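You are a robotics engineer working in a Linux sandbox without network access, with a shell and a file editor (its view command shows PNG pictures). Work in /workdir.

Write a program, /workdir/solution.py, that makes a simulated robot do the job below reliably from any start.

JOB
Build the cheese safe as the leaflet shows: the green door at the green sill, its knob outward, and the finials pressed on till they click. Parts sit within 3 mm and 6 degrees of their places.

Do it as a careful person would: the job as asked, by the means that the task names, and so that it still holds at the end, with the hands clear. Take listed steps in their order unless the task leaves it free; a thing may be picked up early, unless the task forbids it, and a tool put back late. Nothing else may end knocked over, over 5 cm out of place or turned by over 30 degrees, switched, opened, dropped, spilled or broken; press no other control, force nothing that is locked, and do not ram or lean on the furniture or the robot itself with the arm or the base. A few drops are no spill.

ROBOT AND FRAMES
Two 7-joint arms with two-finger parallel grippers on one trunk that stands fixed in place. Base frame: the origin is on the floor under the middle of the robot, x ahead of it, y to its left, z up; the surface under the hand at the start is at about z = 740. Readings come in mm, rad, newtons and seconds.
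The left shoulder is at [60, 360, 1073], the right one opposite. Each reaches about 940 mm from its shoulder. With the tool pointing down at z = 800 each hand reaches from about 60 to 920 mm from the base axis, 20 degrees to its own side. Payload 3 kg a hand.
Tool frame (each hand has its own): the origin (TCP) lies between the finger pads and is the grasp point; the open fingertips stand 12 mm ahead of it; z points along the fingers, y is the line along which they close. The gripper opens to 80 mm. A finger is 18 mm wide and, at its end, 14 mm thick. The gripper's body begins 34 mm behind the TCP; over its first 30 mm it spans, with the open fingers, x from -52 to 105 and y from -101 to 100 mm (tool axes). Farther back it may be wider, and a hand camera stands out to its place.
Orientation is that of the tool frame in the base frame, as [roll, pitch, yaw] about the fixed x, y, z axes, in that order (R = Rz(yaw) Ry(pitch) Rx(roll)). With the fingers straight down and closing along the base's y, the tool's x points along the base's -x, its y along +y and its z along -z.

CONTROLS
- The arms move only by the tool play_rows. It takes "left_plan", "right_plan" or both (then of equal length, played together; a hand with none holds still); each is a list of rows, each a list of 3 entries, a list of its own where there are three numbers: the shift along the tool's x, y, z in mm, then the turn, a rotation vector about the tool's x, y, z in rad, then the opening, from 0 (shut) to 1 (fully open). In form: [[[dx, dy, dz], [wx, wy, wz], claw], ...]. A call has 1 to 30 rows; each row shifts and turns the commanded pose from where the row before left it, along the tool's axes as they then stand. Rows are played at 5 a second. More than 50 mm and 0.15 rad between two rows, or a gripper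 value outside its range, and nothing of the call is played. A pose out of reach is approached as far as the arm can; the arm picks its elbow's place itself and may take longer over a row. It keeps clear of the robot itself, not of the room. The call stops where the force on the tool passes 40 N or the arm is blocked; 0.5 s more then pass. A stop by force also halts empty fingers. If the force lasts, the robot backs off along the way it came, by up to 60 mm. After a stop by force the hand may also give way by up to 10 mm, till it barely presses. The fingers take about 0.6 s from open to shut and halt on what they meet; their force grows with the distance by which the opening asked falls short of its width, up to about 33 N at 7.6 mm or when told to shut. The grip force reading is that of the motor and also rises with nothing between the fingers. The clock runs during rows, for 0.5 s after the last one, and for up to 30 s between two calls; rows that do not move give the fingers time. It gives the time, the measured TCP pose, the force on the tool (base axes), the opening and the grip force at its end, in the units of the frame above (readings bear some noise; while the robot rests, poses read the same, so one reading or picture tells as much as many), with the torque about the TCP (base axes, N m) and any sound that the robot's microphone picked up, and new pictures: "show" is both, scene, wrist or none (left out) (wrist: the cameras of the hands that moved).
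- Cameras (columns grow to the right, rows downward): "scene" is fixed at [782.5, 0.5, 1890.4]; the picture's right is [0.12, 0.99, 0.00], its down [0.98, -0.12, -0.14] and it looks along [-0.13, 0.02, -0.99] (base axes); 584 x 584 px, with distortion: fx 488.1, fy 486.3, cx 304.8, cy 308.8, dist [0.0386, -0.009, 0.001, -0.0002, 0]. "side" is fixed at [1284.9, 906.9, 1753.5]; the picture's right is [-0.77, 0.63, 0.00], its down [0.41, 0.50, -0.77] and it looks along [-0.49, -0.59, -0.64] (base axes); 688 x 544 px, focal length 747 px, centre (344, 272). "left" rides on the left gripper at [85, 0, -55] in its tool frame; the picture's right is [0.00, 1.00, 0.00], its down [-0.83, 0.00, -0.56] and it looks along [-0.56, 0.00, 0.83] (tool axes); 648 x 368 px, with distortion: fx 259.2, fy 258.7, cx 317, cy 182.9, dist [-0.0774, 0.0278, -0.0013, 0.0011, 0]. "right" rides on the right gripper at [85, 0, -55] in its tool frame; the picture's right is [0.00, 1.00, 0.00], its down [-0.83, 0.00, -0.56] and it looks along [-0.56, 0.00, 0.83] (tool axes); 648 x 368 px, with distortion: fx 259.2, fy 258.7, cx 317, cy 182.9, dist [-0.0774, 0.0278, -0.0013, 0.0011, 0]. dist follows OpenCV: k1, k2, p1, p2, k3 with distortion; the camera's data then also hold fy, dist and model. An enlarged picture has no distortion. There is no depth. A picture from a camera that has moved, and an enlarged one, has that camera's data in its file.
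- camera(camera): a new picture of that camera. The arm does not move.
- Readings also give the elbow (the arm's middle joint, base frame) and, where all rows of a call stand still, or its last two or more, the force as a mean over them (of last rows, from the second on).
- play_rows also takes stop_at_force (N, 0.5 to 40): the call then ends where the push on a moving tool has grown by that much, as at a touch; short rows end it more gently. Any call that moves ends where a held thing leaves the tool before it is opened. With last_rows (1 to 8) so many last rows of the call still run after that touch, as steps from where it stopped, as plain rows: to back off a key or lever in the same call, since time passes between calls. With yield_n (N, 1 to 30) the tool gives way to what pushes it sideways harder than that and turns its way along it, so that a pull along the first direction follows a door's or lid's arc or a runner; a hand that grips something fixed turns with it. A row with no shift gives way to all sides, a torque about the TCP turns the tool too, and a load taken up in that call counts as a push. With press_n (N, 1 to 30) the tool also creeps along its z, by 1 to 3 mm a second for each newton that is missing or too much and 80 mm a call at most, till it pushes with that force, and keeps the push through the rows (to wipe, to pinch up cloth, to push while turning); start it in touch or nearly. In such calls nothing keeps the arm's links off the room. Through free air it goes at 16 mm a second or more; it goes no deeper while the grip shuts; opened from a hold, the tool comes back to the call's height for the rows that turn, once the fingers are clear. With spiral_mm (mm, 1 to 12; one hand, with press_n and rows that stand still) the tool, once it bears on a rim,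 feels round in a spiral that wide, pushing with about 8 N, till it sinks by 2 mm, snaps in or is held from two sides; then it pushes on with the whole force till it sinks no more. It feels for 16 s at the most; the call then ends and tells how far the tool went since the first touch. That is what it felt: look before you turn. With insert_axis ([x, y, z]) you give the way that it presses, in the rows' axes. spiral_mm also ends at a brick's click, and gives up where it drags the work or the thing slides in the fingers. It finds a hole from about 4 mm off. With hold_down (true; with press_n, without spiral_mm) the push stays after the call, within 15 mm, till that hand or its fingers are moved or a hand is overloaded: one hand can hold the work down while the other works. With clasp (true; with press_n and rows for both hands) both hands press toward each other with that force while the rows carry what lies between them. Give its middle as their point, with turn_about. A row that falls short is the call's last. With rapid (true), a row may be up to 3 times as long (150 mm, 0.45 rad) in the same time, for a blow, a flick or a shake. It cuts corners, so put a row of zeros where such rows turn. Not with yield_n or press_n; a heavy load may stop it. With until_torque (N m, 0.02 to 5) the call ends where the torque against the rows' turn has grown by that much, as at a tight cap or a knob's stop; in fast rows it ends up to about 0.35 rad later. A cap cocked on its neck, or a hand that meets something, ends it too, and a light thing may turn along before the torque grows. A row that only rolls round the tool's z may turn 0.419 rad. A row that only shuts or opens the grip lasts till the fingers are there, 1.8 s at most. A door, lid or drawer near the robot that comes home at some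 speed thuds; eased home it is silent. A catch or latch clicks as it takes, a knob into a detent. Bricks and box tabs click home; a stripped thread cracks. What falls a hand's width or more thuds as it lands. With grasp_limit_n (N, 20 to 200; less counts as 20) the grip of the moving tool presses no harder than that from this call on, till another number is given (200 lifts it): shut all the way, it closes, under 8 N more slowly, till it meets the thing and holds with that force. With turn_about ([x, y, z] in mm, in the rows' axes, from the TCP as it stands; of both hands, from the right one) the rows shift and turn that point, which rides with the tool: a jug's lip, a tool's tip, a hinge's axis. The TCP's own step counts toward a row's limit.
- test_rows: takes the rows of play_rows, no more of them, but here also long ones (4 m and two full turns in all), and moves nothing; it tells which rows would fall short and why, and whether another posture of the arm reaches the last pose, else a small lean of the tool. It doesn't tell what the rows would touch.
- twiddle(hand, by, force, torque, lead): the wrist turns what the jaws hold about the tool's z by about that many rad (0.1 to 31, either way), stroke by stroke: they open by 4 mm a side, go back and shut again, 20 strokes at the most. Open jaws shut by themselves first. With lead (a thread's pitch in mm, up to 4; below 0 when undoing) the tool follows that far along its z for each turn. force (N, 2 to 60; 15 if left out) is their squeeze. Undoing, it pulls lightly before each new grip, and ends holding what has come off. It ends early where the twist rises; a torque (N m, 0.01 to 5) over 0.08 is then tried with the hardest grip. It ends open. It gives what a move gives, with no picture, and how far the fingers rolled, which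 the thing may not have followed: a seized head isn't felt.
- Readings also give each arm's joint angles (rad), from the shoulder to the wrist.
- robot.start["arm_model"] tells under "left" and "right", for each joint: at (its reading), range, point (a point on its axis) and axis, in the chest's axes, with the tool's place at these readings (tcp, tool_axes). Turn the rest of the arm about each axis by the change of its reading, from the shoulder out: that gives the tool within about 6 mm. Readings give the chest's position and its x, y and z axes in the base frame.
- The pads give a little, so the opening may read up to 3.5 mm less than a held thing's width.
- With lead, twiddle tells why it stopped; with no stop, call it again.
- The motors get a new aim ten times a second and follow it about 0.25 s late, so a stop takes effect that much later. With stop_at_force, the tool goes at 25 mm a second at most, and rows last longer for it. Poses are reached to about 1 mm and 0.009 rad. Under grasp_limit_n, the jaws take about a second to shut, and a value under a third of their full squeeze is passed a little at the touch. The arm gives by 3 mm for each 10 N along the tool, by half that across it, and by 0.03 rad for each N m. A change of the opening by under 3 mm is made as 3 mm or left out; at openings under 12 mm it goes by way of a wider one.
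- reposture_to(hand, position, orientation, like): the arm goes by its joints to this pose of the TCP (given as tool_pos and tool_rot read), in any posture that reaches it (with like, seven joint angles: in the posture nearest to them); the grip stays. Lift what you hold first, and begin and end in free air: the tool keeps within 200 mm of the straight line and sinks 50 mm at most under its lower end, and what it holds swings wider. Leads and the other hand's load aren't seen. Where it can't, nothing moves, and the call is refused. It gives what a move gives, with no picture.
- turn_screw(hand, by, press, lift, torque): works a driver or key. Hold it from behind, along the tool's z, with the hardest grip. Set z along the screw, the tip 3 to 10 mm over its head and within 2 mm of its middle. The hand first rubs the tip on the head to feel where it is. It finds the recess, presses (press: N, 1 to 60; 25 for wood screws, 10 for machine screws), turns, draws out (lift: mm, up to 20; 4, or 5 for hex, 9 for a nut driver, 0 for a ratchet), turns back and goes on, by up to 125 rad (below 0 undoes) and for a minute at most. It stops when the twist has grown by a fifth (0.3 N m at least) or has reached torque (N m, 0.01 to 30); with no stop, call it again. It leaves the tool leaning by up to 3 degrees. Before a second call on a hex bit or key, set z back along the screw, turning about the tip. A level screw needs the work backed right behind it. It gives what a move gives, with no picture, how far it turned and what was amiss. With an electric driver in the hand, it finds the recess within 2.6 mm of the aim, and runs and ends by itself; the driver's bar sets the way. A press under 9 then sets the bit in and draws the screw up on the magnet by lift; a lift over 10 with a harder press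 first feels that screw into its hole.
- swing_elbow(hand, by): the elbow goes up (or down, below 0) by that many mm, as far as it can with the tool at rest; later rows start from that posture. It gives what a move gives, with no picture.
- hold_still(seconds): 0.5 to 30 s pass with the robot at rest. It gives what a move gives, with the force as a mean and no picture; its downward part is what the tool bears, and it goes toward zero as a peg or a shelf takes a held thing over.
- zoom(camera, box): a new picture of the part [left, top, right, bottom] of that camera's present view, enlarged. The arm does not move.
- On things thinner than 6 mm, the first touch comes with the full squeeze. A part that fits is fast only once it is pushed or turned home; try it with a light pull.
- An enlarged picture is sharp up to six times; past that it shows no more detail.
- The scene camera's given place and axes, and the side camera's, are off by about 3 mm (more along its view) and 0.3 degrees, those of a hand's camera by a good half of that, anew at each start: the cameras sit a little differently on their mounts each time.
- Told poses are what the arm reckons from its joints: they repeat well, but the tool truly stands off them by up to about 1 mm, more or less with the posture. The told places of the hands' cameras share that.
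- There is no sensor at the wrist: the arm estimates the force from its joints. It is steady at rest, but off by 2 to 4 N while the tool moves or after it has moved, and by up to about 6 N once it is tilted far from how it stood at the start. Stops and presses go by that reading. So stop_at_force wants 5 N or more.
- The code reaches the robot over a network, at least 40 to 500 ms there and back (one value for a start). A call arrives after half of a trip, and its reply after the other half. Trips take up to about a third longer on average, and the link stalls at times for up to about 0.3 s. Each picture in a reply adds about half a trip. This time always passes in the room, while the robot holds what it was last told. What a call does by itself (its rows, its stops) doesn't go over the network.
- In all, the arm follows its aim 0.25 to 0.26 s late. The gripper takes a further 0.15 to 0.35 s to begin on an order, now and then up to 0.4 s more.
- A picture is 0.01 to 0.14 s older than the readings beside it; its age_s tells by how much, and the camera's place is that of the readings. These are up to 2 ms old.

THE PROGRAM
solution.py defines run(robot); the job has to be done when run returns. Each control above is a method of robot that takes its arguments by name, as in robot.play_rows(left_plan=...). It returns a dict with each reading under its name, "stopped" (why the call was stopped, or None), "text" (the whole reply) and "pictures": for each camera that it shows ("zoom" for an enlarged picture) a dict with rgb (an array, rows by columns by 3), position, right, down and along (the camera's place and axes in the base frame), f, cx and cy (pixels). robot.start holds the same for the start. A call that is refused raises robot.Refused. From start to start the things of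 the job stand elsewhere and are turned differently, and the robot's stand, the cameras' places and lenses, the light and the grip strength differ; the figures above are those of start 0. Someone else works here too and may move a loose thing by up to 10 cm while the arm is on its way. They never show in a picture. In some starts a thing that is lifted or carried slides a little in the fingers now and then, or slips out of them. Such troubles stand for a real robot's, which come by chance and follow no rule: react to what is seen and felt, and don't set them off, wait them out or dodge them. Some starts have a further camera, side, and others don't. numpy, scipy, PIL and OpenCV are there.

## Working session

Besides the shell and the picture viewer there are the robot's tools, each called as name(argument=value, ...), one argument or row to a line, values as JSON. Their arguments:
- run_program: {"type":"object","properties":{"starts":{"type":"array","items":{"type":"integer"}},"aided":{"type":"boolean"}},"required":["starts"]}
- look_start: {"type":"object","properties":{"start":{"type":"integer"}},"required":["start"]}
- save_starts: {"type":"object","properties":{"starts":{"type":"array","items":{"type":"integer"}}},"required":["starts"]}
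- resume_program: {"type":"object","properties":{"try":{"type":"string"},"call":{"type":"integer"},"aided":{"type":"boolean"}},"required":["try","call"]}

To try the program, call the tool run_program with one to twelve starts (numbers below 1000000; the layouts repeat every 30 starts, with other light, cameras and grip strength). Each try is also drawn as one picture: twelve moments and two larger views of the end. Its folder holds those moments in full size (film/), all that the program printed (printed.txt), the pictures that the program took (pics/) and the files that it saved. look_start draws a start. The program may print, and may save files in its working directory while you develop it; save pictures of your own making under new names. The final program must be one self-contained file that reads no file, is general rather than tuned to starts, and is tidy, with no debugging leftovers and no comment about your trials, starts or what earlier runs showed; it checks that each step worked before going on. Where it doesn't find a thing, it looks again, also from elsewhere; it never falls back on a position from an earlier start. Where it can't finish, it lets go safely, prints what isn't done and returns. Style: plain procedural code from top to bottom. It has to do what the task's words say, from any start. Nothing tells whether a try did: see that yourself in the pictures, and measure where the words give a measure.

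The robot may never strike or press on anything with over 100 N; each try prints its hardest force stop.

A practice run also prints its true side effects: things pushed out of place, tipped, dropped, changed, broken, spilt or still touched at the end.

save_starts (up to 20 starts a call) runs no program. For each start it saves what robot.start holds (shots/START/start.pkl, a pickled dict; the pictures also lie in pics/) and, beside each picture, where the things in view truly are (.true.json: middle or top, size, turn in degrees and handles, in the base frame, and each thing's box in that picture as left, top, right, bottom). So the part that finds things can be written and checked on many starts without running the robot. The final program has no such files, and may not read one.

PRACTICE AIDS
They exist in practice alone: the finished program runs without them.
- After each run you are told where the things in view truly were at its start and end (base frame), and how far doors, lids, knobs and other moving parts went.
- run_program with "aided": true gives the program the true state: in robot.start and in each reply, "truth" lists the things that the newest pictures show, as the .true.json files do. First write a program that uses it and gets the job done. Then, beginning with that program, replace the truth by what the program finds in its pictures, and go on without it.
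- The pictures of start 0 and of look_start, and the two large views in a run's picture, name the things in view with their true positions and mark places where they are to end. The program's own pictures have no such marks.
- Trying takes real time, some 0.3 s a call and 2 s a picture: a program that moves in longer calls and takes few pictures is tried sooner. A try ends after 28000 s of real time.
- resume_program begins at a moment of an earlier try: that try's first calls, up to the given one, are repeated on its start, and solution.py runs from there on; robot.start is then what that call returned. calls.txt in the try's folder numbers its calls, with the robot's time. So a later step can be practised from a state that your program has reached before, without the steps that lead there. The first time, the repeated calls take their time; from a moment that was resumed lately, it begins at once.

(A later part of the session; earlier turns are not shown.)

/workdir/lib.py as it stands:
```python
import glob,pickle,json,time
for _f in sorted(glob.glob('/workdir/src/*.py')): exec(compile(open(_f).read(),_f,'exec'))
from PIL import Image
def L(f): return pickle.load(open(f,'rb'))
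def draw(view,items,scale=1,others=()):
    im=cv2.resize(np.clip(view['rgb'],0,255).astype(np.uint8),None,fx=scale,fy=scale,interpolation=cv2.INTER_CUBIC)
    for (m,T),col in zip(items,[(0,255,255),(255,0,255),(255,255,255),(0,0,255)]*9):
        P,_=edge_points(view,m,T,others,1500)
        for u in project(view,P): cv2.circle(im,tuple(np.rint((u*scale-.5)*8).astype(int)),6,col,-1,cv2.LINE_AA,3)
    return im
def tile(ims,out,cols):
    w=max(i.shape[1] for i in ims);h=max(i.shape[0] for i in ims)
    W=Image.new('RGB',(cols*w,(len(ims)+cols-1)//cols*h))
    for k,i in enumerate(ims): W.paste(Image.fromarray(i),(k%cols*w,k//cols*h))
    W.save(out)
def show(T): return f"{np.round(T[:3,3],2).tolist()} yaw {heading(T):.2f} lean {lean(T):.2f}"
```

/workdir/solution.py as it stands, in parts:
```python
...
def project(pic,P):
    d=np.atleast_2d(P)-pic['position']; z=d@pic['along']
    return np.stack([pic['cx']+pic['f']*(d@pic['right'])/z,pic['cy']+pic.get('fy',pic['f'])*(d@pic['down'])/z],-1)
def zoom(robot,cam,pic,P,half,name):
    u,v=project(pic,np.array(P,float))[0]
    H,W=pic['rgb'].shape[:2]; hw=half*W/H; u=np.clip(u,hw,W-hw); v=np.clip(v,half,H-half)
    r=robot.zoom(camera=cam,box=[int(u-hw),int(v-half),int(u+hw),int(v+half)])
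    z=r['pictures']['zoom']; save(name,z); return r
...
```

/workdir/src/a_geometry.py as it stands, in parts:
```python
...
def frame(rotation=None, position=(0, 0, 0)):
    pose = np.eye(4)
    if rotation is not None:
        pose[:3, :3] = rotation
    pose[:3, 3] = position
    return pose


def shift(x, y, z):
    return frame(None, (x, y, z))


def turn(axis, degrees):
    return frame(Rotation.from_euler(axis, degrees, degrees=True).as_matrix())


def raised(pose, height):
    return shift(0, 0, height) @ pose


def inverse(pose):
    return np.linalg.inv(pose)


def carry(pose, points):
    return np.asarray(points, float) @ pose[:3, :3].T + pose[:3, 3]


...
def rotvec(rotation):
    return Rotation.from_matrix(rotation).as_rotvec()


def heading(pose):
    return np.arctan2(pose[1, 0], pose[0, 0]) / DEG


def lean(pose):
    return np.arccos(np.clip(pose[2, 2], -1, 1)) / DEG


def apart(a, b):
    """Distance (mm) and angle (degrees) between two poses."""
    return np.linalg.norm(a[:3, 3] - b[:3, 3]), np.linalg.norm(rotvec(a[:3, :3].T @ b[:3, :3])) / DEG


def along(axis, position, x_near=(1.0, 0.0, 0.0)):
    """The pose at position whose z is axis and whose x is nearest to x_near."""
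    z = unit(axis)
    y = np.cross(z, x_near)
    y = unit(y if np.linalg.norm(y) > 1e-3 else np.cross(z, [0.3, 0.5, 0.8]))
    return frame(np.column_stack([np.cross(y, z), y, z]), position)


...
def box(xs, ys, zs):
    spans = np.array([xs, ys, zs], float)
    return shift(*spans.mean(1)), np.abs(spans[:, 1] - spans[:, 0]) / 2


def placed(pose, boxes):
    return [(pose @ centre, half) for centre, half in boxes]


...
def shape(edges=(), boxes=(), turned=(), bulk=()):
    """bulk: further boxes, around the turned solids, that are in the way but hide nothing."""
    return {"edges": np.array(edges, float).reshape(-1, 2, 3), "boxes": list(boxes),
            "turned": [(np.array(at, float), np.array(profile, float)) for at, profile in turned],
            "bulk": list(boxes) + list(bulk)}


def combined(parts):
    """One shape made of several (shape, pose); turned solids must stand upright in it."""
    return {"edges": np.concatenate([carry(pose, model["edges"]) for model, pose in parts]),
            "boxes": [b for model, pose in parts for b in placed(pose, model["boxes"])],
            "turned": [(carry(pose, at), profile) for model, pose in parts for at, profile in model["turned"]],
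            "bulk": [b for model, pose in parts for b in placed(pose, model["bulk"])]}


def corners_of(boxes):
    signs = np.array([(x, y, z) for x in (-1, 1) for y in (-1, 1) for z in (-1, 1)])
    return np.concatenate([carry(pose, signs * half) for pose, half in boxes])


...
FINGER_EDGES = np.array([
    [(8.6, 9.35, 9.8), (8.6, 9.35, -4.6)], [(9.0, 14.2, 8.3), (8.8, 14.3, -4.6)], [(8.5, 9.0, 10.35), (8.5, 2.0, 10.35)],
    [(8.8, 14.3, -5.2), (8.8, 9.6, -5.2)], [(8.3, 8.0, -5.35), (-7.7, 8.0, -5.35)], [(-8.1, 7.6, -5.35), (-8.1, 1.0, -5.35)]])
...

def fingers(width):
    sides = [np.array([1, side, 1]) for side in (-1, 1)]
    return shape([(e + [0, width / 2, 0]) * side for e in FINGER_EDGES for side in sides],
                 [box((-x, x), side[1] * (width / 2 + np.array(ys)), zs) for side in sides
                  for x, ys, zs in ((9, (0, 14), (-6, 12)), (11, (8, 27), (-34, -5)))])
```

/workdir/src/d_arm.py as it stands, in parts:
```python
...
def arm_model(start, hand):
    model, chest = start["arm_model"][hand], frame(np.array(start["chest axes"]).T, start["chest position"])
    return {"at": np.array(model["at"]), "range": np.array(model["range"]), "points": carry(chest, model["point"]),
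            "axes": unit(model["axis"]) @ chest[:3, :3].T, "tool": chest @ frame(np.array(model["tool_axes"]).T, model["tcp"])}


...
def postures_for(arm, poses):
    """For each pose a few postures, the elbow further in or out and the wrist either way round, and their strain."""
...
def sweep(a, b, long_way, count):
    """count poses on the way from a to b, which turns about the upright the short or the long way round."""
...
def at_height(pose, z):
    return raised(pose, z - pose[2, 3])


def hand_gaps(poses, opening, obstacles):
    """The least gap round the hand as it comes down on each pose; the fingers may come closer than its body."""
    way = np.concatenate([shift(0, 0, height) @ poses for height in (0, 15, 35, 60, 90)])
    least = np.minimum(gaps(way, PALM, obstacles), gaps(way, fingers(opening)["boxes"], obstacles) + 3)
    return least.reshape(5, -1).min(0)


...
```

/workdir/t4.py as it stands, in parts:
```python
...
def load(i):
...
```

```bash
cd /workdir && cat > src/e_motion.py <<'EOF'


# ---------------------------------------------------------------- moving and looking

DOWN = turn("y", 180)                 # fingers down, camera toward the robot
FAST, SLOW, GENTLE = 45.0, 9.0, 3.0   # mm a row


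class Trouble(Exception):
    """A step did not go as it should."""


def reading(hand, what):
    return STATE["reading"][f"{hand}_{what}"]


def tool(hand):
    return frame(Rotation.from_euler("xyz", reading(hand, "tool_rot")).as_matrix(), reading(hand, "tool_pos"))


def set_pose(name, pose):
    """Notes where a thing is, and takes along what it bears."""
    change = pose @ inverse(THINGS[name]["pose"])
    THINGS[name]["pose"] = pose
    for other, thing in THINGS.items():
        if thing["on"] == name:
            set_pose(other, change @ thing["pose"])


def held_by(hand):
    return next((name for name, thing in THINGS.items() if thing["on"] == hand), None)


def note(hand, reply, aim=None):
    """Takes in a reply. Rows start from the commanded pose, which readings tell only roughly, so it is reckoned along."""
    before = tool(hand)
    STATE["reading"] = reply
    now = tool(hand)
    if held_by(hand):
        set_pose(held_by(hand), now @ inverse(before) @ THINGS[held_by(hand)]["pose"])
    if aim is None or np.abs(now[:3, 3] - aim[:3, 3]).max() > 1.1 or apart(now, aim)[1] > 0.8:
        STATE["aim"][hand] = now
    else:
        STATE["aim"][hand] = shift(*(0.2 * (now[:3, 3] - aim[:3, 3]))) @ aim


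def play(hand, poses, step=FAST, rests=1, **options):
    """Leads the tool through the poses; gives why it was stopped, or None."""
    claw, at, rows, aims = STATE["opening"][hand] / OPEN, STATE["aim"][hand], [], []
    for pose in poses:
        mm, degrees = apart(at, pose)
        count = int(max(1, np.ceil(mm / step), np.ceil(degrees / min(step / 4, 8))))
        way, spin = (pose[:3, 3] - at[:3, 3]) / count, rotvec(at[:3, :3].T @ pose[:3, :3]) / count
        for _ in range(count):
            rows.append([(at[:3, :3].T @ way).tolist(), spin.tolist(), claw])
            at = frame(at[:3, :3] @ Rotation.from_rotvec(spin).as_matrix(), at[:3, 3] + way)
            aims.append(at)
    rows += [[[0, 0, 0], [0, 0, 0], claw]] * rests
    aims += [at] * rests
    for first in range(0, len(rows), 30):
        reply = STATE["robot"].play_rows(**{f"{hand}_plan": rows[first:first + 30]}, **options)
        free = not reply["stopped"] and "press_n" not in options and "yield_n" not in options
        note(hand, reply, aims[first:first + 30][-1] if free else None)
        if reply["stopped"]:
            return reply["stopped"]
    return None


def move(hand, *poses, step=FAST):
    """A move through free air."""
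    stopped = play(hand, poses, step)
    if stopped or apart(tool(hand), poses[-1])[0] > 6:
        raise Trouble(f"the {hand} hand did not get where it should: {stopped or 'it fell short'}")


def feel_to(hand, pose, force, step=5.0):
    """A slow move that ends at a touch; gives how many mm were left."""
    play(hand, [pose], step, stop_at_force=force)
    return apart(tool(hand), pose)[0]


def set_jaws(hand, opening):
    STATE["opening"][hand] = opening
    play(hand, [], rests=2)


def rise(hand, z, step=FAST):
    if STATE["aim"][hand][2, 3] < z - 1:
        move(hand, at_height(STATE["aim"][hand], z), step=step)


def travel(hand, pose, posture=None):
    """Takes an empty hand, high over everything, to a pose in a fresh posture."""
    rise(hand, HIGH if lean(tool(hand) @ DOWN) < 45 else HIGH + 80)
    if posture is None:
        postures, costs = postures_for(STATE["arm"][hand], pose[None])
        posture = postures[0, costs.argmin()]
    try:
        note(hand, STATE["robot"].reposture_to(
            hand=hand, position=pose[:3, 3].tolist(), like=posture.tolist(),
            orientation=Rotation.from_matrix(pose[:3, :3]).as_euler("xyz").tolist()))
    except STATE["robot"].Refused:
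        move(hand, pose)
    if apart(tool(hand), pose)[0] > 6:
        raise Trouble(f"the {hand} hand did not get where it should: {STATE['reading']['stopped']}")


def park(hand):
    pose = shift(350, 650 if hand == "left" else -650, HIGH + 80) @ DOWN
    if apart(tool(hand), pose)[0] > 20:
        travel(hand, pose)


def other_hand(hand):
    return HANDS[hand == "left"]


def camera_view(camera):
    """What the camera would see now, without a picture."""
    view = STATE["camera"][camera]
    return dict(view, pose=tool(camera) @ view["pose"]) if camera in HANDS else view


def look(camera, points=None):
    """A new picture; with points, an enlarged one of the part that holds them."""
    correction = STATE["correction"].get(camera, (0, 0, 0))
    if points is None:
        return as_view(STATE["robot"].camera(camera=camera)["pictures"][camera], correction)
    view = camera_view(camera)
    pixels = np.clip(project(view, points), 0, view["size"])
    half = np.minimum(np.maximum(np.ptp(pixels, axis=0), view["size"] / 6) / 2, view["size"] / 2)
    middle = np.clip((pixels.min(0) + pixels.max(0)) / 2, half, view["size"] - half)
    corners = [int(round(v)) for v in (*(middle - half), *(middle + half))]
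    return as_view(STATE["robot"].zoom(camera=camera, box=corners)["pictures"]["zoom"], correction)


def room_of(name, margin):
    """The corners of the room that a thing takes, with a margin round it."""
    thing = THINGS[name]
    return corners_of([(pose, half + margin) for pose, half in placed(thing["pose"], SHAPES[thing["kind"]]["bulk"])])


def hiders(*names):
    """The boxes of the fingers and of all things but these."""
    boxes = [b for hand in HANDS for b in placed(tool(hand), fingers(reading(hand, "width"))["boxes"])]
    return boxes + [b for name, t in THINGS.items() if name not in names for b in placed(t["pose"], SHAPES[t["kind"]]["boxes"])]


def calibrate(hand):
    """Finds from the hand's own fingers how far its camera sits off the told place."""
    model = fingers(reading(hand, "width"))
    view = look(hand, carry(tool(hand), np.concatenate([model["edges"][:, 0] + d for d in (-6, 6)])))
    seen, support = fit([view], model, tool(hand), (5, 5, 5, 0, 0, 0))
    if support > 0.45:
        STATE["correction"][hand] = (tool(hand)[:3, 3] - seen[:3, 3]) @ view["pose"][:3, :3]


def begin(robot):
    STATE.update(robot=robot, reading=robot.start, correction={}, camera={})
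    THINGS.clear()
    STATE["arm"] = {hand: arm_model(robot.start, hand) for hand in HANDS}
    STATE["aim"] = {hand: tool(hand) for hand in HANDS}
    STATE["opening"] = {hand: OPEN for hand in HANDS}
    for camera, picture in robot.start["pictures"].items():
        view = as_view(picture)
        STATE["camera"][camera] = dict(view, pose=inverse(tool(camera)) @ view["pose"]) if camera in HANDS else view
EOF
cat > src/g_job.py <<'EOF'


# ---------------------------------------------------------------- the job

def spins(step):
    return np.array([turn("z", a) for a in range(0, 360, step)])


def grips_from_above(height, yaws, tilts, turns, offset=0):
    return [((tilt / 25) ** 2, shift(0, 0, height) @ turn("z", yaw) @ DOWN @ shift(offset, 0, 0) @ turn("y", tilt), turns)
            for yaw in yaws for tilt in tilts]


GRIPS = {"post": grips_from_above(135, (0, 90, 180, 270), (0, 15, 30, -15, -30), spins(360)),
         "panel": grips_from_above(129, (90,), (0, 10, 20, -15, -30), spins(180), 22),
         "door": grips_from_above(129, (90, 270), (0, 10, 20, -15, -30), spins(360), 24),
         "roof": grips_from_above(29, (0,), (0, 15, -15, -30), spins(90)),
         "finial": grips_from_above(18, (0,), (0, 20, -20, -40), spins(30))}
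THICK = {"post": 24, "panel": 6, "door": 6, "roof": 26, "finial": 24}
SEATS = {"post": [shift(x, y, 0) @ turn("z", 90 * k) for k, (x, y) in enumerate(CORNERS)],
         "panel": [turn("z", yaw) @ shift(PITCH, 0, 0) for yaw in (90, 180, 270)],
         "door": [shift(PITCH, 0, 0)],
         "roof": [shift(0, 0, POST_HIGH)],
         "finial": [shift(x, y, POST_HIGH + ROOF_THICK) for x, y in CORNERS]}
ENTRY = {"post": TENON, "panel": PIN_TOP, "door": PIN_TOP, "roof": PIN_TOP - POST_HIGH, "finial": PIN_TOP - POST_HIGH - ROOF_THICK}


def named(kind):
    return [name for name, thing in THINGS.items() if thing["kind"] == kind]


def built():
    return [name for name, thing in THINGS.items() if "seat" in thing]


def free_seats(kind):
    taken = [THINGS[name].get("seat") for name in named(kind)]
    return [k for k in range(len(SEATS[kind])) if k not in taken]


def refit(name, views, spread, axes=None):
    thing = THINGS[name]
    pose, support = fit(views, SHAPES[thing["kind"]], thing["pose"], spread, axes, hiders(name))
    if support < 0.3:
        raise Trouble(f"the {name} is not where it was")
    set_pose(name, pose)


def refit_safe(views, spread=(6, 6, 2, 0, 0, 2.5)):
    floor = THINGS["floor"]["pose"]
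    parts = ["floor"] + built()
    model = combined([(SHAPES[THINGS[name]["kind"]], inverse(floor) @ THINGS[name]["pose"]) for name in parts])
    pose, support = fit(views, model, floor, spread, None, hiders(*parts))
    if support < 0.3:
        raise Trouble("the safe is not where it was")
    set_pose("floor", pose)


def take(name, plan):
    hand, thing = plan["hand"], THINGS[name]
    on_thing = inverse(thing["pose"]) @ plan["pick"]
    park(other_hand(hand))
    travel(hand, plan["above"], plan["posture"])
    STATE["opening"][hand] = plan["opening"]
    hover = at_height(plan["pick"], room_of(name, 0)[:, 2].max() + 30)
    move(hand, hover)
    refit(name, [look(hand, room_of(name, 10))], (6, 6, 3, 0, 0, 0 if thing["kind"] == "finial" else 3), frame(None, thing["pose"][:3, 3]))
    pick = thing["pose"] @ on_thing
    move(hand, at_height(pick, hover[2, 3] - 8), step=SLOW)
    if feel_to(hand, pick, 10) > 3:
        raise Trouble(f"the fingers met something over the {name}")
    set_jaws(hand, 0)
    if abs(reading(hand, "width") - THICK[thing["kind"]] + 1) > 3.5:
        raise Trouble(f"the fingers did not close on the {name}")
    thing["on"] = hand
    move(hand, raised(STATE["aim"][hand], 25), step=6)
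    rise(hand, plan["high"])


def bring(name, plan, goal):
    hand, thing = plan["hand"], THINGS[name]
    place = goal @ inverse(thing["pose"]) @ tool(hand)
    move(hand, *sweep(STATE["aim"][hand], at_height(place, plan["high"]), plan["long_way"], 8))


def set_in(name, plan):
    hand, thing = plan["hand"], THINGS[name]
    kind = thing["kind"]
    seat = inverse(THINGS["floor"]["pose"]) @ plan["place"] @ inverse(plan["grip"])
    bring(name, plan, THINGS["floor"]["pose"] @ seat)
    for height in (ENTRY[kind] + 12,):
        move(hand, raised(THINGS["floor"]["pose"] @ seat, height) @ inverse(thing["pose"]) @ tool(hand), step=25)
        view = look(hand, np.vstack([room_of(name, 8), carry(THINGS["floor"]["pose"] @ seat, corners_of([box((-50, 50), (-50, 50), (0, ENTRY[kind]))]))]))
        spread = {"post": (2.5, 1.5, 4, 1, 3, 1), "panel": (3, 1.5, 3, 1, 3, 1), "door": (3, 1.5, 3, 1, 3, 1), "roof": (3, 2, 3, 2, 3, 4), "finial": (3, 2, 3, 2, 5, 0)}[kind]
        refit(name, [view], spread, tool(hand))
        if kind != "roof":
            refit_safe([view])
    goal = THINGS["floor"]["pose"] @ seat
    over = raised(goal, ENTRY[kind] + 4)
    move(hand, over @ inverse(thing["pose"]) @ tool(hand), step=SLOW)
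    miss = over[:3, 3] - thing["pose"][:3, 3]
    print("miss", miss.round(2))
    end = shift(*miss) @ raised(STATE["aim"][hand], -ENTRY[kind] - 8)
    if np.abs(miss[:2]).max() > 0.7:
        move(hand, shift(miss[0], miss[1], 0) @ STATE["aim"][hand])
    feel_to(hand, end, 8)
    left = thing["pose"][2, 3] - goal[2, 3]
    print("left", left)
    if left > 4:
        play(hand, [], rests=10, press_n=10, spiral_mm=4, insert_axis=(-tool(hand)[2, :3]).tolist())
        print("left", thing["pose"][2, 3] - goal[2, 3])
        feel_to(hand, at_height(STATE["aim"][hand], end[2, 3]), 12)
        print("left", thing["pose"][2, 3] - goal[2, 3])
    thing.update(on="floor", seat=plan["label"], pose=goal)
    set_jaws(hand, plan["opening"])
    move(hand, raised(STATE["aim"][hand], 45), step=SLOW)


def build(name):
    kind = THINGS[name]["kind"]
    goals = [(0, THINGS["floor"]["pose"] @ SEATS[kind][k], k) for k in free_seats(kind)]
    plan = plan_carry(name, GRIPS[kind], goals, THICK[kind] + 24)
    if plan is None:
        raise Trouble(f"no way to put the {name} in place")
    take(name, plan)
    set_in(name, plan)


def run(robot):
    begin(robot)
    for hand in HANDS:
        calibrate(hand)
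    survey()
    for kind in ("post", "panel", "door", "roof", "finial"):
        for name in named(kind):
            build(name)
EOF
mkdir -p dev && cat > dev/a_log.py <<'EOF'


# ================================================================ DEV
import pickle, time as _time
DEV={'n':0,'fits':[],'t0':_time.time()}
def _show(T): return f"{np.round(T[:3,3],1).tolist()} y{heading(T):.1f} l{lean(T):.1f}"
class _Robot:
    def __init__(s,r): s.r=r; s.start=r.start; s.Refused=r.Refused
    def __getattr__(s,n):
        f=getattr(s.r,n)
        def g(**k):
            DEV['n']+=1
            try: r=f(**k)
            except s.r.Refused as e:
                print(f"    #{DEV['n']} {n} REFUSED {str(e)[:200]}"); raise
            for c,p in (r.get('pictures') or {}).items(): p['tag']=f"{DEV['n']:03d}_{c}"
            if 'truth' in r and r['truth']: DEV['truth']=r['truth']
            ex=[l for l in r['text'].split('\n') if l and not l.startswith(('left_','right_','chest','time','left joints','right joints','truth'))]
            if n in('play_rows','reposture_to','hold_still') and (r['stopped'] or ex):
                h='left' if 'left_plan' in k or k.get('hand')=='left' else 'right'
                print(f"    #{DEV['n']} {h[0]} {r[h+'_tool_pos']} F{r[h+'_force']} w{r[h+'_width']} {({a:b for a,b in k.items() if 'plan' not in a and a!='insert_axis'} if n=='play_rows' else n)} | "+' / '.join(ex).replace('the force on the tool changed by as much as was asked','TOUCH').replace("; the commanded pose now lies on the row's line",'')[:260])
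            return r
        return g
_as_view=as_view
def as_view(p,correction=(0,0,0)):
    v=_as_view(p,correction); v['tag']=p.get('tag'); return v
_fit=fit
def fit(views,model,pose,spread,axes=None,others=()):
    P,s=_fit(views,model,pose,spread,axes,others)
    if not DEV.get('quiet'):
        A=pose if axes is None else axes; D=inverse(A)@P@inverse(pose)@A
        kind=next((k for k,m in SHAPES.items() if m is model),'comb')
        print(f"    fit{len(DEV['fits'])} {kind} {[v.get('tag') for v in views]} s{s:.2f} d{np.round(D[:3,3],1).tolist()} r{np.round(rotvec(D[:3,:3])/DEG,1).tolist()} -> {_show(P)}")
        DEV['fits'].append(dict(views=[{k:x for k,x in v.items() if k!='rgb'} for v in views],model=kind if kind!='comb' else model,pose=pose,spread=spread,axes=axes,others=others,result=P))
    return P,s
_plan=plan_carry
def plan_carry(name,*a,**k):
    p=_plan(name,*a,**k)
    print(f"#{DEV['n']} t{STATE['reading']['time']:.0f} plan {name}:", None if p is None else f"{p['hand']} c{p['cost']:.1f} to {p['label']} tilt {lean(p['pick']@DOWN):.0f}/{lean(p['place']@DOWN):.0f} yaw {heading(p['pick']@DOWN):.0f}/{heading(p['place']@DOWN):.0f} long {p['long_way']} q{p['posture'].round(1).tolist()}")
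    return p
_run=run
def run(robot):
    for c,p in robot.start['pictures'].items(): p['tag']=f'000_{c}'
    DEV['truth']=robot.start.get('truth')
    try: _run(_Robot(robot))
    finally:
        pickle.dump(DEV['fits'],open('fits.pkl','wb')); print('calls',DEV['n'],'sim',STATE['reading']['time'],'real',round(_time.time()-DEV['t0']),'corr',{h:np.round(c,1).tolist() for h,c in STATE['correction'].items()})
EOF
cat > dev/b_truth.py <<'EOF'
def survey():
    for hand,y in (('left',230),('right',-230)):
        travel(hand,shift(560,y,1200)@DOWN)
    t=[]
    for hand in HANDS: look(hand); t+=DEV['truth']
    for hand in HANDS: park(hand)
    look('scene'); t+=DEV['truth']
    t=list({(x['name'],str(x['centre'])):x for x in t}.values())
    P=lambda x,z,d=0: shift(x['centre'][0],x['centre'][1],z)@turn('z',x['yaw']+d)
    g=lambda n:[x for x in t if n in x['name']]
    door=g('door')[0]; rack=P(door,740,-90)@shift(-111,40,0)
    THINGS['rack']=dict(kind='rack',pose=rack,on=None)
    THINGS['floor']=dict(kind='floor',pose=P(g('floor')[0],764,-90),on=None)
    roof=P(g('roof')[0],762,-90); THINGS['roof']=dict(kind='roof',pose=roof,on=None)
    THINGS['board']=dict(kind='board',pose=roof@shift(30,0,-22),on=None)
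    THINGS['leaflet']=dict(kind='leaflet',pose=roof@shift(-243,50,-22),on=None)
    for k,(x,y) in enumerate(zip(RACK_SLOTS,(0,90,180,90))):
        THINGS[f'post{k}']=dict(kind='post',pose=rack@shift(x,100,26)@turn('z',y),on='rack')
        THINGS[f'panel{k}' if k<3 else 'door']=dict(kind='panel' if k<3 else 'door',pose=rack@shift(x,-40,12),on='rack')
    for k,x in enumerate(g('finial')):
        THINGS[f'finial{k}']=dict(kind='finial',pose=P(x,752) if x['tilt']<20 else P(x,764,90)@turn('y',90)@shift(0,0,-16.5),on=None)
EOF
cat > build.sh <<'EOF'
#!/bin/bash
# build.sh [dev files...]
cd /workdir; cat src/*.py > solution.py; for f in "$@"; do cat dev/$f*.py >> solution.py; done; python -m py_compile solution.py && wc -l solution.py
EOF
chmod +x build.sh; ./build.sh a b
```

```text
975 solution.py
```

run_program(
  starts=[0],
  aided=true,
)

```text
start 0: the program crashed; ended at 147 s after 74 calls; force stops 0; side effects: cs post0 is still touched; picture: runs/009_start0/film.png
truly, at the start (base frame, mm): cheese safe floor middle [612.0, 49.0, 752.0], turned 96.0 degrees; grooved post middle [725.0, -145.0, 844.0], turned 90.0 degrees; grooved post middle [655.0, -145.0, 844.0], turned 180.0 degrees; grooved post middle [585.0, -145.0, 844.0], turned 90.0 degrees; grooved post middle [515.0, -145.0, 844.0], turned 0.0 degrees; gauze door middle [731.0, -285.0, 821.0], turned 90.0 degrees; gauze panel middle [655.0, -285.0, 821.0], turned 90.0 degrees; gauze panel middle [585.0, -285.0, 821.0], turned 90.0 degrees; gauze panel middle [515.0, -285.0, 821.0], turned 90.0 degrees; cheese safe roof middle [593.0, 314.0, 789.0], turned 87.0 degrees; wooden finial middle [737.0, 217.0, 768.0], turned 87.0 degrees; wooden finial middle [740.0,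 277.0, 768.0], turned 87.0 degrees; wooden finial middle [743.0, 337.0, 768.0], turned 87.0 degrees; wooden finial middle [745.0, 397.0, 768.0], turned 87.0 degrees; panel board middle [620.0, -245.0, 754.0], turned 90.0 degrees; leaflet middle [350.0, 365.0, 873.0], turned 90.0 degrees
truly, at the end (base frame, mm): cheese safe floor middle [611.0, 49.0, 752.0], turned 96.0 degrees; grooved post middle [678.0, 142.0, 866.0], turned -174.0 degrees; grooved post middle [433.0, 14.0, 754.0], turned -54.0 degrees; grooved post middle [700.0, -22.0, 842.0], turned 96.0 degrees; grooved post middle [523.0, 120.0, 842.0], turned -84.0 degrees; gauze door middle [730.0, -285.0, 821.0], turned 90.0 degrees; gauze panel middle [655.0, -285.0, 821.0], turned 90.0 degrees; gauze panel middle [585.0, -285.0, 821.0], turned 90.0 degrees; gauze panel middle [515.0, -285.0, 821.0], turned 90.0 degrees; cheese safe roof middle [593.0, 314.0, 789.0], turned 87.0 degrees; wooden finial middle [737.0, 217.0, 768.0], turned 87.0 degrees; wooden finial middle [740.0, 277.0, 768.0], turned 87.0 degrees; wooden finial middle [743.0, 337.0, 768.0], turned 87.0 degrees; wooden finial middle [745.0, 397.0, 768.0], turned 87.0 degrees; roof board middle [623.0, 312.0, 751.0], turned 87.0 degrees; blue t-shirt middle [347.0, 4.0, 771.0], its own corners (two of the hem, then the upper outer ends) [[269.0, 0.0, 741.0], [341.0, 8.0, 741.0], [396.0, -95.0, 741.0], [293.0, 81.0, 741.0]], the middle of its top edge [428.0, -24.0, 747.0], 20% lying open
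148.9, 765.5] y89.6 l0.0
    fit6 post ['038_zoom'] s0.44 d[-0.2, 1.4, -0.5] r[0.0, 0.3, -0.2] -> [695.3, -26.0, 788.8] y96.1 l0.4
    fit7 comb ['038_zoom'] s0.55 d[6.6, -2.0, -0.1] r[-0.0, 0.0, 0.2] -> [613.7, 44.8, 764.4] y5.9 l0.0
miss [ 1.18 -1.32  0.53]
left -0.7298114144072088
#43 t73 plan post2: right c0.8 to 0 tilt 0/0 yaw 180/6 long 0 q[0.2, 0.3, 0.2, 1.7, -0.0, 1.2, -2.8]
    fit8 post ['047_zoom'] s0.55 d[2.0, -3.9, 0.7] r[-0.0, 0.0, -0.4] -> [657.0, -148.9, 766.7] y179.6 l0.0
    fit9 post ['055_zoom'] s0.39 d[1.1, 1.9, 1.8] r[-0.7, 2.4, 0.1] -> [535.7, -39.4, 787.2] y6.0 l2.5
    fit10 comb ['055_zoom'] s0.61 d[-4.7, 8.0, 0.9] r[-0.0, -0.0, -0.0] -> [608.2, 52.2, 765.4] y5.9 l0.0
miss [-1.77  0.17 -5.16]
    #58 r [537.3, -37.5, 923.5] F[0.5, 0.1, -0.7] w23.1 {'stop_at_force': 8} | stopped in row 3 (right hand): TOUCH, as far along as the tool got
left 20.573768080508103
    #59 r [537.3, -36.1, 921.5] F[-0.5, -0.2, 5.3] w23.4 {'press_n': 10, 'spiral_mm': 4} | the right tool went since the first touch: [0.4, 0.7, -1.3]
left 18.570969448289247
    #60 r [537.6, -35.7, 921.2] F[2.1, 0.1, -1.0] w23.4 {'stop_at_force': 12} | stopped in row 3 (right hand): TOUCH, as far along as the tool got
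left 18.27035743029421
#62 t122 plan post3: right c1.3 to 2 tilt 15/15 yaw 90/-174 long 0 q[0.7, 0.6, -0.5, 1.3, 0.0, 1.4, -1.3]
    fit11 post ['066_zoom'] s0.59 d[-4.4, -2.0, 0.3] r[0.0, 0.0, -0.4] -> [720.6, -147.0, 766.3] y89.6 l0.0
    fit12 post ['074_zoom'] s0.39 d[-1.6, 1.6, -0.2] r[0.1, 0.3, -0.3] -> [679.4, 139.0, 788.1] y-173.9 l0.4
    fit13 comb ['074_zoom'] s0.30 d[4.4, -6.7, 1.0] r[-0.0, 0.0, -0.4] -> [613.3, 46.0, 766.4] y5.4 l0.0
calls 74 sim 146.3 real 183 corr {'left': [1.2, -2.7, -1.9], 'right': [1.7, -1.4, -1.0]}
Traceback (most recent call last):
  File "solution.py", line 952, in run
    try: _run(_Robot(robot))
         ~~~~^^^^^^^^^^^^^^^
  File "solution.py", line 907, in run
    build(name)
    ~~~~~^^^^^^
  File "solution.py", line 897, in build
    set_in(name, plan)
    ~~~~~~^^^^^^^^^^^^
  File "solution.py", line 868, in set_in
    refit_safe([view])
    ~~~~~~~~~~^^^^^^^^
  File "solution.py", line 826, in refit_safe
    raise Trouble("the safe is not where it was")
<run_path>.Trouble: the safe is not where it was
```

```bash
cd /workdir && cat >> lib.py <<'EOF'
def runs(n): return sorted(glob.glob(f'/workdir/runs/{int(n):03d}_*'))[0]+'/'
def picture(d,tag):
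    p=json.load(open(d+'pics/'+tag+'.json')); p['rgb']=np.array(Image.open(d+'pics/'+tag+'.png').convert('RGB')); return p
def loadfit(n,k):
    d=runs(n); f=dict(L(d+'fits.pkl')[k])
    f['views']=[dict(v,rgb=as_view(picture(d,v['tag']))['rgb']) for v in f['views']]
    if isinstance(f['model'],str): f['model']=SHAPES[f['model']]
    return f
EOF
cat > vf.py <<'EOF'
# vf.py run fit fit ... : overlays (magenta prior, cyan result)
from lib import *
import sys
ims=[]
for k in sys.argv[2:]:
    f=loadfit(sys.argv[1],int(k))
    for v in f['views']: ims.append(draw(v,[(f['model'],f['result'])],1.5 if max(v['size'])<=700 else 1,f['others']))
tile(ims,'pics/a.png',2 if max(i.shape[1] for i in ims)>700 else 3)
EOF
head -12 runs/009_start0/printed.txt; python vf.py 9 1 8 9 10
```

```text
    fit0 comb ['001_zoom'] s0.85 d[-3.3, -1.2, 0.0] r[-0.0, -0.0, 0.0] -> [479.4, 217.6, 1086.7] y-180.0 l180.0
    fit1 comb ['002_zoom'] s0.97 d[-1.7, -1.7, 0.0] r[0.0, -0.0, 0.0] -> [530.2, -153.1, 1047.1] y-180.0 l180.0
#10 t11 plan post0: right c0.6 to 3 tilt 0/0 yaw 180/96 long 0 q[0.2, -0.1, 0.2, 2.2, 0.0, 1.0, -2.7]
    fit2 post ['013_zoom'] s0.39 d[-0.7, -4.2, -0.7] r[-0.0, 0.0, -0.6] -> [514.3, -149.2, 765.3] y-0.6 l0.0
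    fit3 post ['021_zoom'] s0.42 d[1.8, 2.4, -0.6] r[0.7, 0.6, 0.0] -> [523.8, 117.9, 789.6] y-84.2 l0.7
    fit4 comb ['021_zoom'] s0.69 d[-5.3, -2.4, 0.5] r[-0.0, -0.0, -0.3] -> [607.0, 46.1, 764.5] y5.7 l0.0
miss [-0.66 -1.63 -0.74]
left -1.0481040122017475
#26 t42 plan post1: right c0.5 to 1 tilt 0/0 yaw 180/-174 long 0 q[0.2, 0.1, 0.2, 2.0, -0.0, 1.1, -2.7]
    fit5 post ['030_zoom'] s0.56 d[1.0, -3.9, -0.5] r[-0.0, 0.0, -0.4] -> [586.0, -148.9, 765.5] y89.6 l0.0
    fit6 post ['038_zoom'] s0.44 d[-0.2, 1.4, -0.5] r[0.0, 0.3, -0.2] -> [695.3, -26.0, 788.8] y96.1 l0.4
    fit7 comb ['038_zoom'] s0.55 d[6.6, -2.0, -0.1] r[-0.0, 0.0, 0.2] -> [613.7, 44.8, 764.4] y5.9 l0.0Traceback (most recent call last):
  File "/workdir/vf.py", line 6, in <module>
    f=loadfit(sys.argv[1],int(k))
  File "/workdir/lib.py", line 22, in loadfit
    f['views']=[dict(v,rgb=as_view(picture(d,v['tag']))['rgb']) for v in f['views']]
                                   ~~~~~~~^^^^^^^^^^^^
  File "/workdir/lib.py", line 19, in picture
    p=json.load(open(d+'pics/'+tag+'.json')); p['rgb']=np.array(Image.open(d+'pics/'+tag+'.png').convert('RGB')); return p
                ~~~~^^^^^^^^^^^^^^^^^^^^^^^
FileNotFoundError: [Errno 2] No such file or directory: '/workdir/runs/009_start0/pics/047_zoom.json'
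```

View /workdir/pics/a.png

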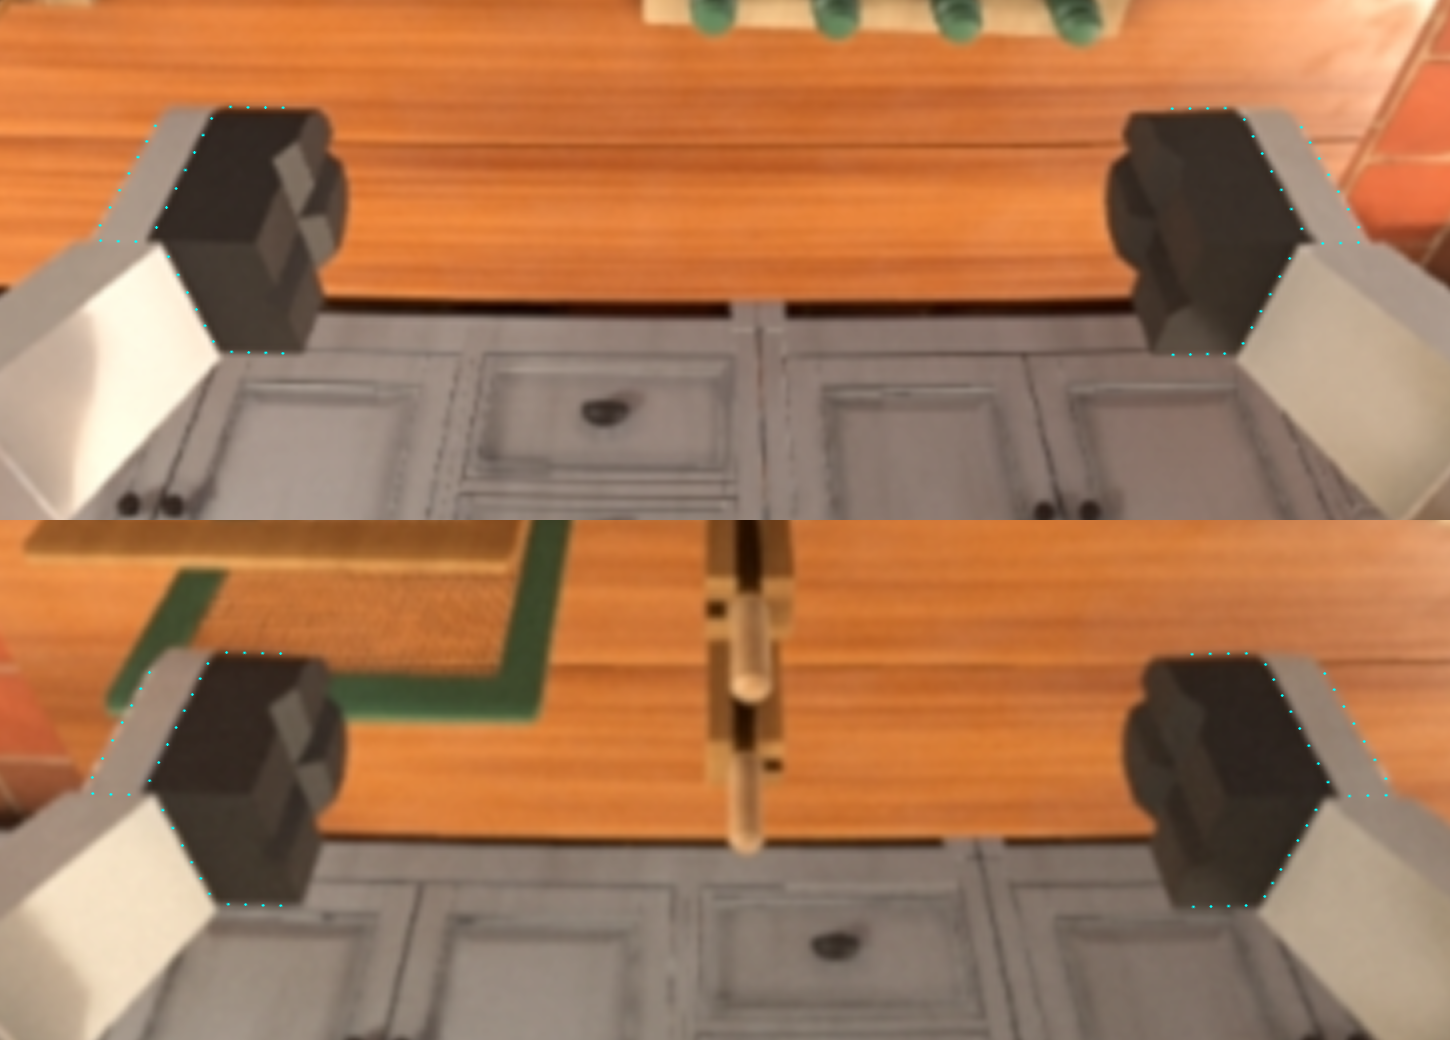

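```bash
cd /workdir && ls runs/009_start0/pics | tr '\n' ' '; echo; cat > t5.py <<'EOF'
from lib import *
s=L('shots/0/start.pkl')
for d in ('shots/0/','runs/004_start0/','runs/005_start0/','runs/009_start0/'):
  for h in HANDS:
    T=frame(Rotation.from_euler('xyz',s[h+'_tool_rot']).as_matrix(),s[h+'_tool_pos'])
    p=picture(d,'000_'+h); v=as_view(p); P,sup=fit([v],fingers(80.1),T,(5,5,5,0,0,0)); print(d,h,p['position'],(inverse(T)@P)[:3,3].round(2),round(sup,2))
EOF
python t5.py; python vf.py 9 0 1
```

```text
000_left.json 000_left.png 000_right.json 000_right.png 000_scene.json 000_scene.png 000_side.json 000_side.png 001_zoom.json 001_zoom.png 002_zoom.json 002_zoom.png 006_left.json 006_left.png 008_right.json 008_right.png 012_scene.json 012_scene.png 016_zoom.json 016_zoom.png 026_zoom.json 026_zoom.png 038_zoom.json 038_zoom.png 048_zoom.json 048_zoom.png 060_zoom.json 060_zoom.png 070_zoom.json 070_zoom.png 084_zoom.json 084_zoom.png 094_zoom.json 094_zoom.png 
shots/0/ left [391.6, 219.3, 1142.3] [-3.19 -1.26  0.01] 0.74
shots/0/ right [442.6, -152.0, 1101.6] [-1.69 -1.79  0.01] 0.94
runs/004_start0/ left [391.6, 219.3, 1142.3] [-3.19 -1.26  0.01] 0.74
runs/004_start0/ right [442.6, -152.0, 1101.6] [-1.69 -1.79  0.01] 0.94
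runs/005_start0/ left [391.6, 219.3, 1142.3] [-3.19 -1.26  0.01] 0.74
runs/005_start0/ right [442.6, -152.0, 1101.6] [-1.69 -1.79  0.01] 0.94
runs/009_start0/ left [391.6, 219.3, 1142.3] [-3.19 -1.26  0.01] 0.74
runs/009_start0/ right [442.6, -152.0, 1101.6] [-1.69 -1.79  0.01] 0.94
```

View /workdir/pics/a.png

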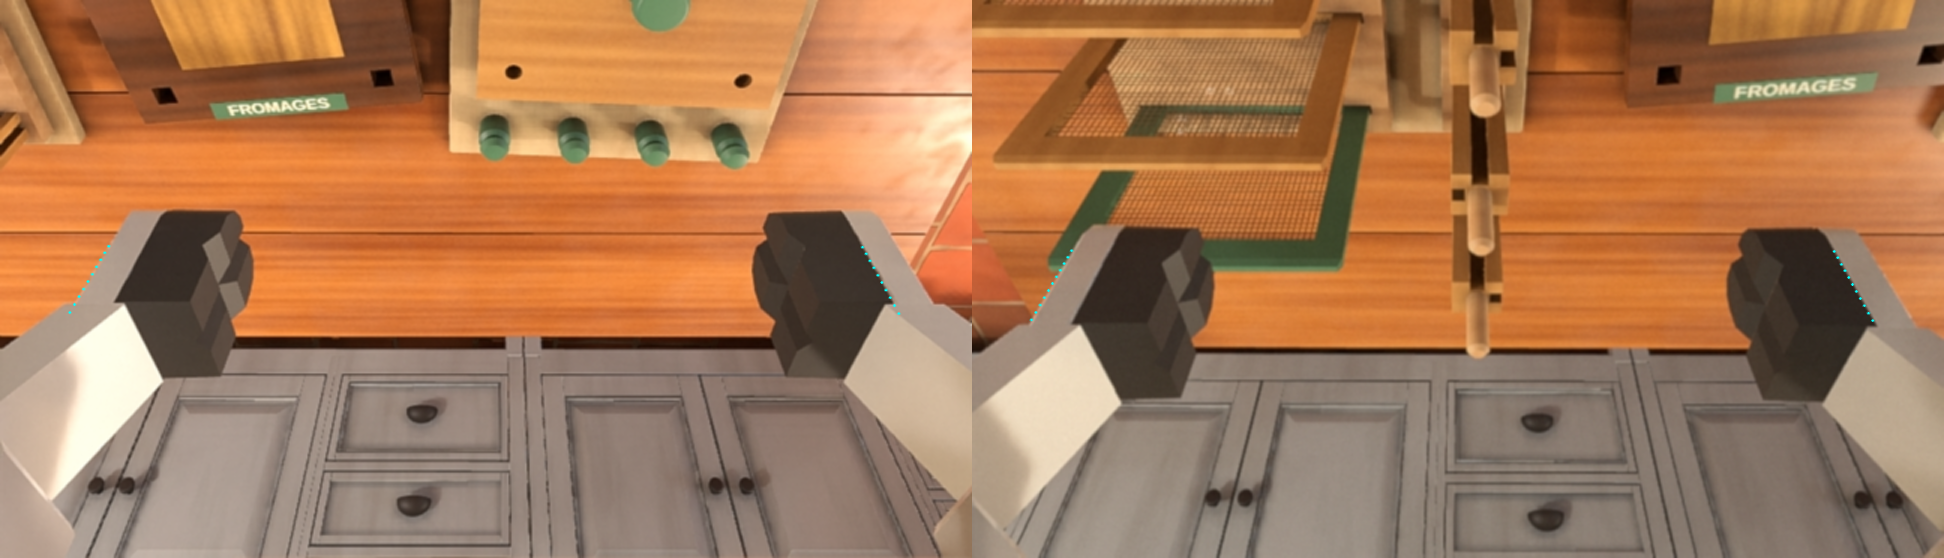

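```bash
cd /workdir && python - <<'EOF'
p='src/a_geometry.py'; s=open(p).read()
a=s.index('def fingers(width)')
s=s[:a]+'''def finger_boxes(width):
    return [box((-x, x), side * (width / 2 + np.array(ys)), zs) for side in (-1, 1)
            for x, ys, zs in ((9, (0, 14), (-6, 12)), (11, (8, 27), (-34, -5)))]
'''
open(p,'w').write(s)
p='src/d_arm.py'; s=open(p).read(); s=s.replace('fingers(opening)["boxes"]','finger_boxes(opening)'); open(p,'w').write(s)
p='src/e_motion.py'; s=open(p).read(); s=s.replace('fingers(reading(hand, "width"))["boxes"]','finger_boxes(reading(hand, "width"))')
s=s.replace('model = fingers(reading(hand, "width"))','model = shape([(FINGER_EDGES + [0, reading(hand, "width") / 2, 0]) * [1, side, 1] for side in (-1, 1)])'); open(p,'w').write(s)
p='dev/a_log.py'; s=open(p).read()
s=s.replace('''            for c,p in (r.get('pictures') or {}).items(): p['tag']=f"{DEV['n']:03d}_{c}"''','''            for c,p in (r.get('pictures') or {}).items(): p['tag']=DEV['pic']; DEV['pic']+=1''')
s=s.replace("DEV={'n':0,","DEV={'n':0,'pic':0,"); open(p,'w').write(s)
p='lib.py'; s=open(p).read()
s=s.replace('''def picture(d,tag):
''','''def picture(d,tag):
    if isinstance(tag,int): tag=[f.split('/')[-1][:-5] for f in sorted(glob.glob(d+'pics/*.json'),key=lambda f:int(f.split('/')[-1].split('_')[0])) if '/000_' not in f and 'true' not in f][tag]
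'''); open(p,'w').write(s)
EOF
sed -n 10,30p runs/009_start0/calls.txt | tr '\n' ';'; ./build.sh a b
```

```text
10 11.2 s camera;11 15.2 s reposture_to;12 16.7 s play_rows;13 16.9 s zoom;14 18.2 s play_rows;15 21.5 s play_rows;16 23.0 s play_rows;17 24.9 s play_rows;18 26.6 s play_rows;19 30.8 s play_rows;20 33.1 s play_rows;21 33.4 s zoom;22 34.7 s play_rows;23 35.8 s play_rows;24 37.7 s play_rows;25 40.1 s play_rows;26 42.0 s play_rows;27 44.0 s play_rows;28 47.5 s reposture_to;29 49.0 s play_rows;30 49.2 s zoom;973 solution.py
```

run_program(
  starts=[0],
  aided=true,
)

```text
start 0: the program ran to its end; ended at 451 s after 230 calls; force stops 0; side effects: none; picture: runs/010_start0/film.png
truly, at the start (base frame, mm): cheese safe floor middle [612.0, 49.0, 752.0], turned 96.0 degrees; grooved post middle [725.0, -145.0, 844.0], turned 90.0 degrees; grooved post middle [655.0, -145.0, 844.0], turned 180.0 degrees; grooved post middle [585.0, -145.0, 844.0], turned 90.0 degrees; grooved post middle [515.0, -145.0, 844.0], turned 0.0 degrees; gauze door middle [731.0, -285.0, 821.0], turned 90.0 degrees; gauze panel middle [655.0, -285.0, 821.0], turned 90.0 degrees; gauze panel middle [585.0, -285.0, 821.0], turned 90.0 degrees; gauze panel middle [515.0, -285.0, 821.0], turned 90.0 degrees; cheese safe roof middle [593.0, 314.0, 789.0], turned 87.0 degrees; wooden finial middle [737.0, 217.0, 768.0], turned 87.0 degrees; wooden finial middle [740.0, 277.0, 768.0], turned 87.0 degrees; wooden finial middle [743.0, 337.0, 768.0], turned 87.0 degrees; wooden finial middle [745.0, 397.0, 768.0], turned 87.0 degrees; panel board middle [620.0, -245.0, 754.0], turned 90.0 degrees; leaflet middle [350.0, 365.0, 873.0], turned 90.0 degrees
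truly, at the end (base frame, mm): cheese safe floor middle [612.0, 49.0, 752.0], turned 96.0 degrees; grooved post middle [684.0, 137.0, 842.0], turned -175.0 degrees; grooved post middle [431.0, -55.0, 765.0], turned -118.0 degrees; grooved post middle [699.0, -22.0, 842.0], turned 96.0 degrees; grooved post middle [525.0, 121.0, 842.0], turned -82.0 degrees; gauze door middle [697.0, 59.0, 833.0], turned 96.0 degrees; gauze panel middle [604.0, 129.0, 833.0], turned 6.0 degrees; gauze panel middle [620.0, -29.0, 833.0], turned 5.0 degrees; gauze panel middle [532.0, 42.0, 833.0], turned 96.0 degrees; cheese safe roof middle [611.0, 50.0, 932.0], turned 96.0 degrees; wooden finial middle [684.0, 138.0, 934.0], turned -115.0 degrees; wooden finial middle [525.0, 121.0, 933.0], turned -54.0 degrees; wooden finial middle [538.0, -39.0, 932.0], turned -114.0 degrees; wooden finial middle [700.0, -22.0, 934.0], turned 27.0 degrees; panel board middle [620.0, -245.0, 754.0], turned 90.0 degrees; copper jam pan middle [420.0, -860.0, 905.0], turned 90.0 degrees
-0.3, -2.5] w25.9 {'stop_at_force': 8} | stopped in row 9 (left hand): TOUCH, as far along as the tool got
left 1.3671403137673224
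#164 t322 plan finial0: left c1.9 to 2 tilt 20/20 yaw -123/-115 long 0 q[0.0, 0.6, 0.1, 1.2, 0.2, 1.5, -2.0]
    fit28 finial [23] s0.55 d[1.6, 1.7, -1.3] r[-0.0, -0.0, 0.0] -> [738.6, 218.7, 750.7] y87.0 l0.0
    fit29 finial [24] s0.59 d[-3.1, -1.1, 2.2] r[0.4, 0.1, -0.0] -> [685.5, 138.4, 942.1] y-114.9 l0.6
    fit30 comb [24] s0.56 d[2.0, -0.3, 0.9] r[-0.0, 0.0, 0.0] -> [611.8, 50.9, 764.6] y5.5 l0.0
miss [-0.73  0.26  1.02]
    #179 l [681.2, 136.5, 934.6] F[-0.5, 1.7, 0.6] w22.8 {'stop_at_force': 8} | stopped in row 6 (left hand): TOUCH, as far along as the tool got
left 0.6780908130310763
#181 t356 plan finial1: left c0.9 to 3 tilt 0/0 yaw -63/-55 long 0 q[-0.4, 0.5, 0.6, 1.5, -0.3, 1.3, -0.8]
    fit31 finial [25] s0.59 d[-0.3, 1.2, -1.3] r[-0.0, 0.0, 0.0] -> [739.7, 278.2, 750.7] y87.0 l0.0
    fit32 finial [26] s0.68 d[-0.3, -0.9, 0.8] r[-0.2, -2.5, 0.0] -> [524.1, 122.9, 944.0] y-54.3 l2.4
    fit33 comb [26] s0.65 d[1.4, -0.8, 1.1] r[0.0, 0.0, 0.2] -> [613.2, 50.2, 765.7] y5.7 l0.0
miss [ 0.43 -0.75 -0.69]
    #196 l [524.9, 121.4, 932.9] F[-1.7, 1.2, -0.7] w22.8 {'stop_at_force': 8} | heard: snap / stopped in row 7 (left hand): TOUCH, as far along as the tool got
left -1.2161776485417022
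#198 t390 plan finial2: left c0.9 to 0 tilt 0/0 yaw -123/-114 long 0 q[0.0, 0.4, 0.0, 1.5, -0.0, 1.2, -2.1]
    fit34 finial [27] s0.56 d[0.6, 1.8, -1.5] r[-0.0, 0.0, 0.0] -> [743.6, 338.8, 750.5] y87.0 l0.0
    fit35 finial [28] s0.66 d[-2.8, -0.9, 0.7] r[0.2, -2.2, -0.0] -> [544.7, -35.9, 944.9] y-114.4 l2.3
    fit36 comb [28] s0.46 d[-0.8, -1.1, -1.7] r[-0.0, -0.0, -0.3] -> [612.5, 49.0, 764.0] y5.4 l0.0
miss [-0.55  0.28  0.24]
left -1.7310784474383354
#214 t421 plan finial3: left c1.1 to 1 tilt 0/0 yaw -3/5 long 0 q[-0.0, 0.4, -0.0, 1.5, 0.0, 1.2, -0.1]
    fit37 finial [29] s0.58 d[-0.7, -0.2, -1.2] r[0.0, 0.0, -0.0] -> [744.3, 396.8, 750.8] y87.0 l0.0
    fit38 finial [30] s0.57 d[-1.3, 1.0, 0.8] r[-0.3, -2.4, 0.0] -> [700.9, -24.1, 943.3] y5.4 l2.4
    fit39 comb [30] s0.48 d[-0.4, 0.6, -1.2] r[-0.0, 0.0, 0.5] -> [612.0, 49.6, 762.8] y5.9 l0.0
miss [-0.21 -0.61 -0.19]
    #228 l [699.6, -21.4, 935.1] F[0.2, 0.1, 0.4] w22.4 {'stop_at_force': 8} | stopped in row 7 (left hand): TOUCH, as far along as the tool got
left 3.0003211614529164
calls 230 sim 450.7 real 550 corr {'left': [-1.4, 1.0, -0.9], 'right': [-1.0, 1.0, 1.6]}
```

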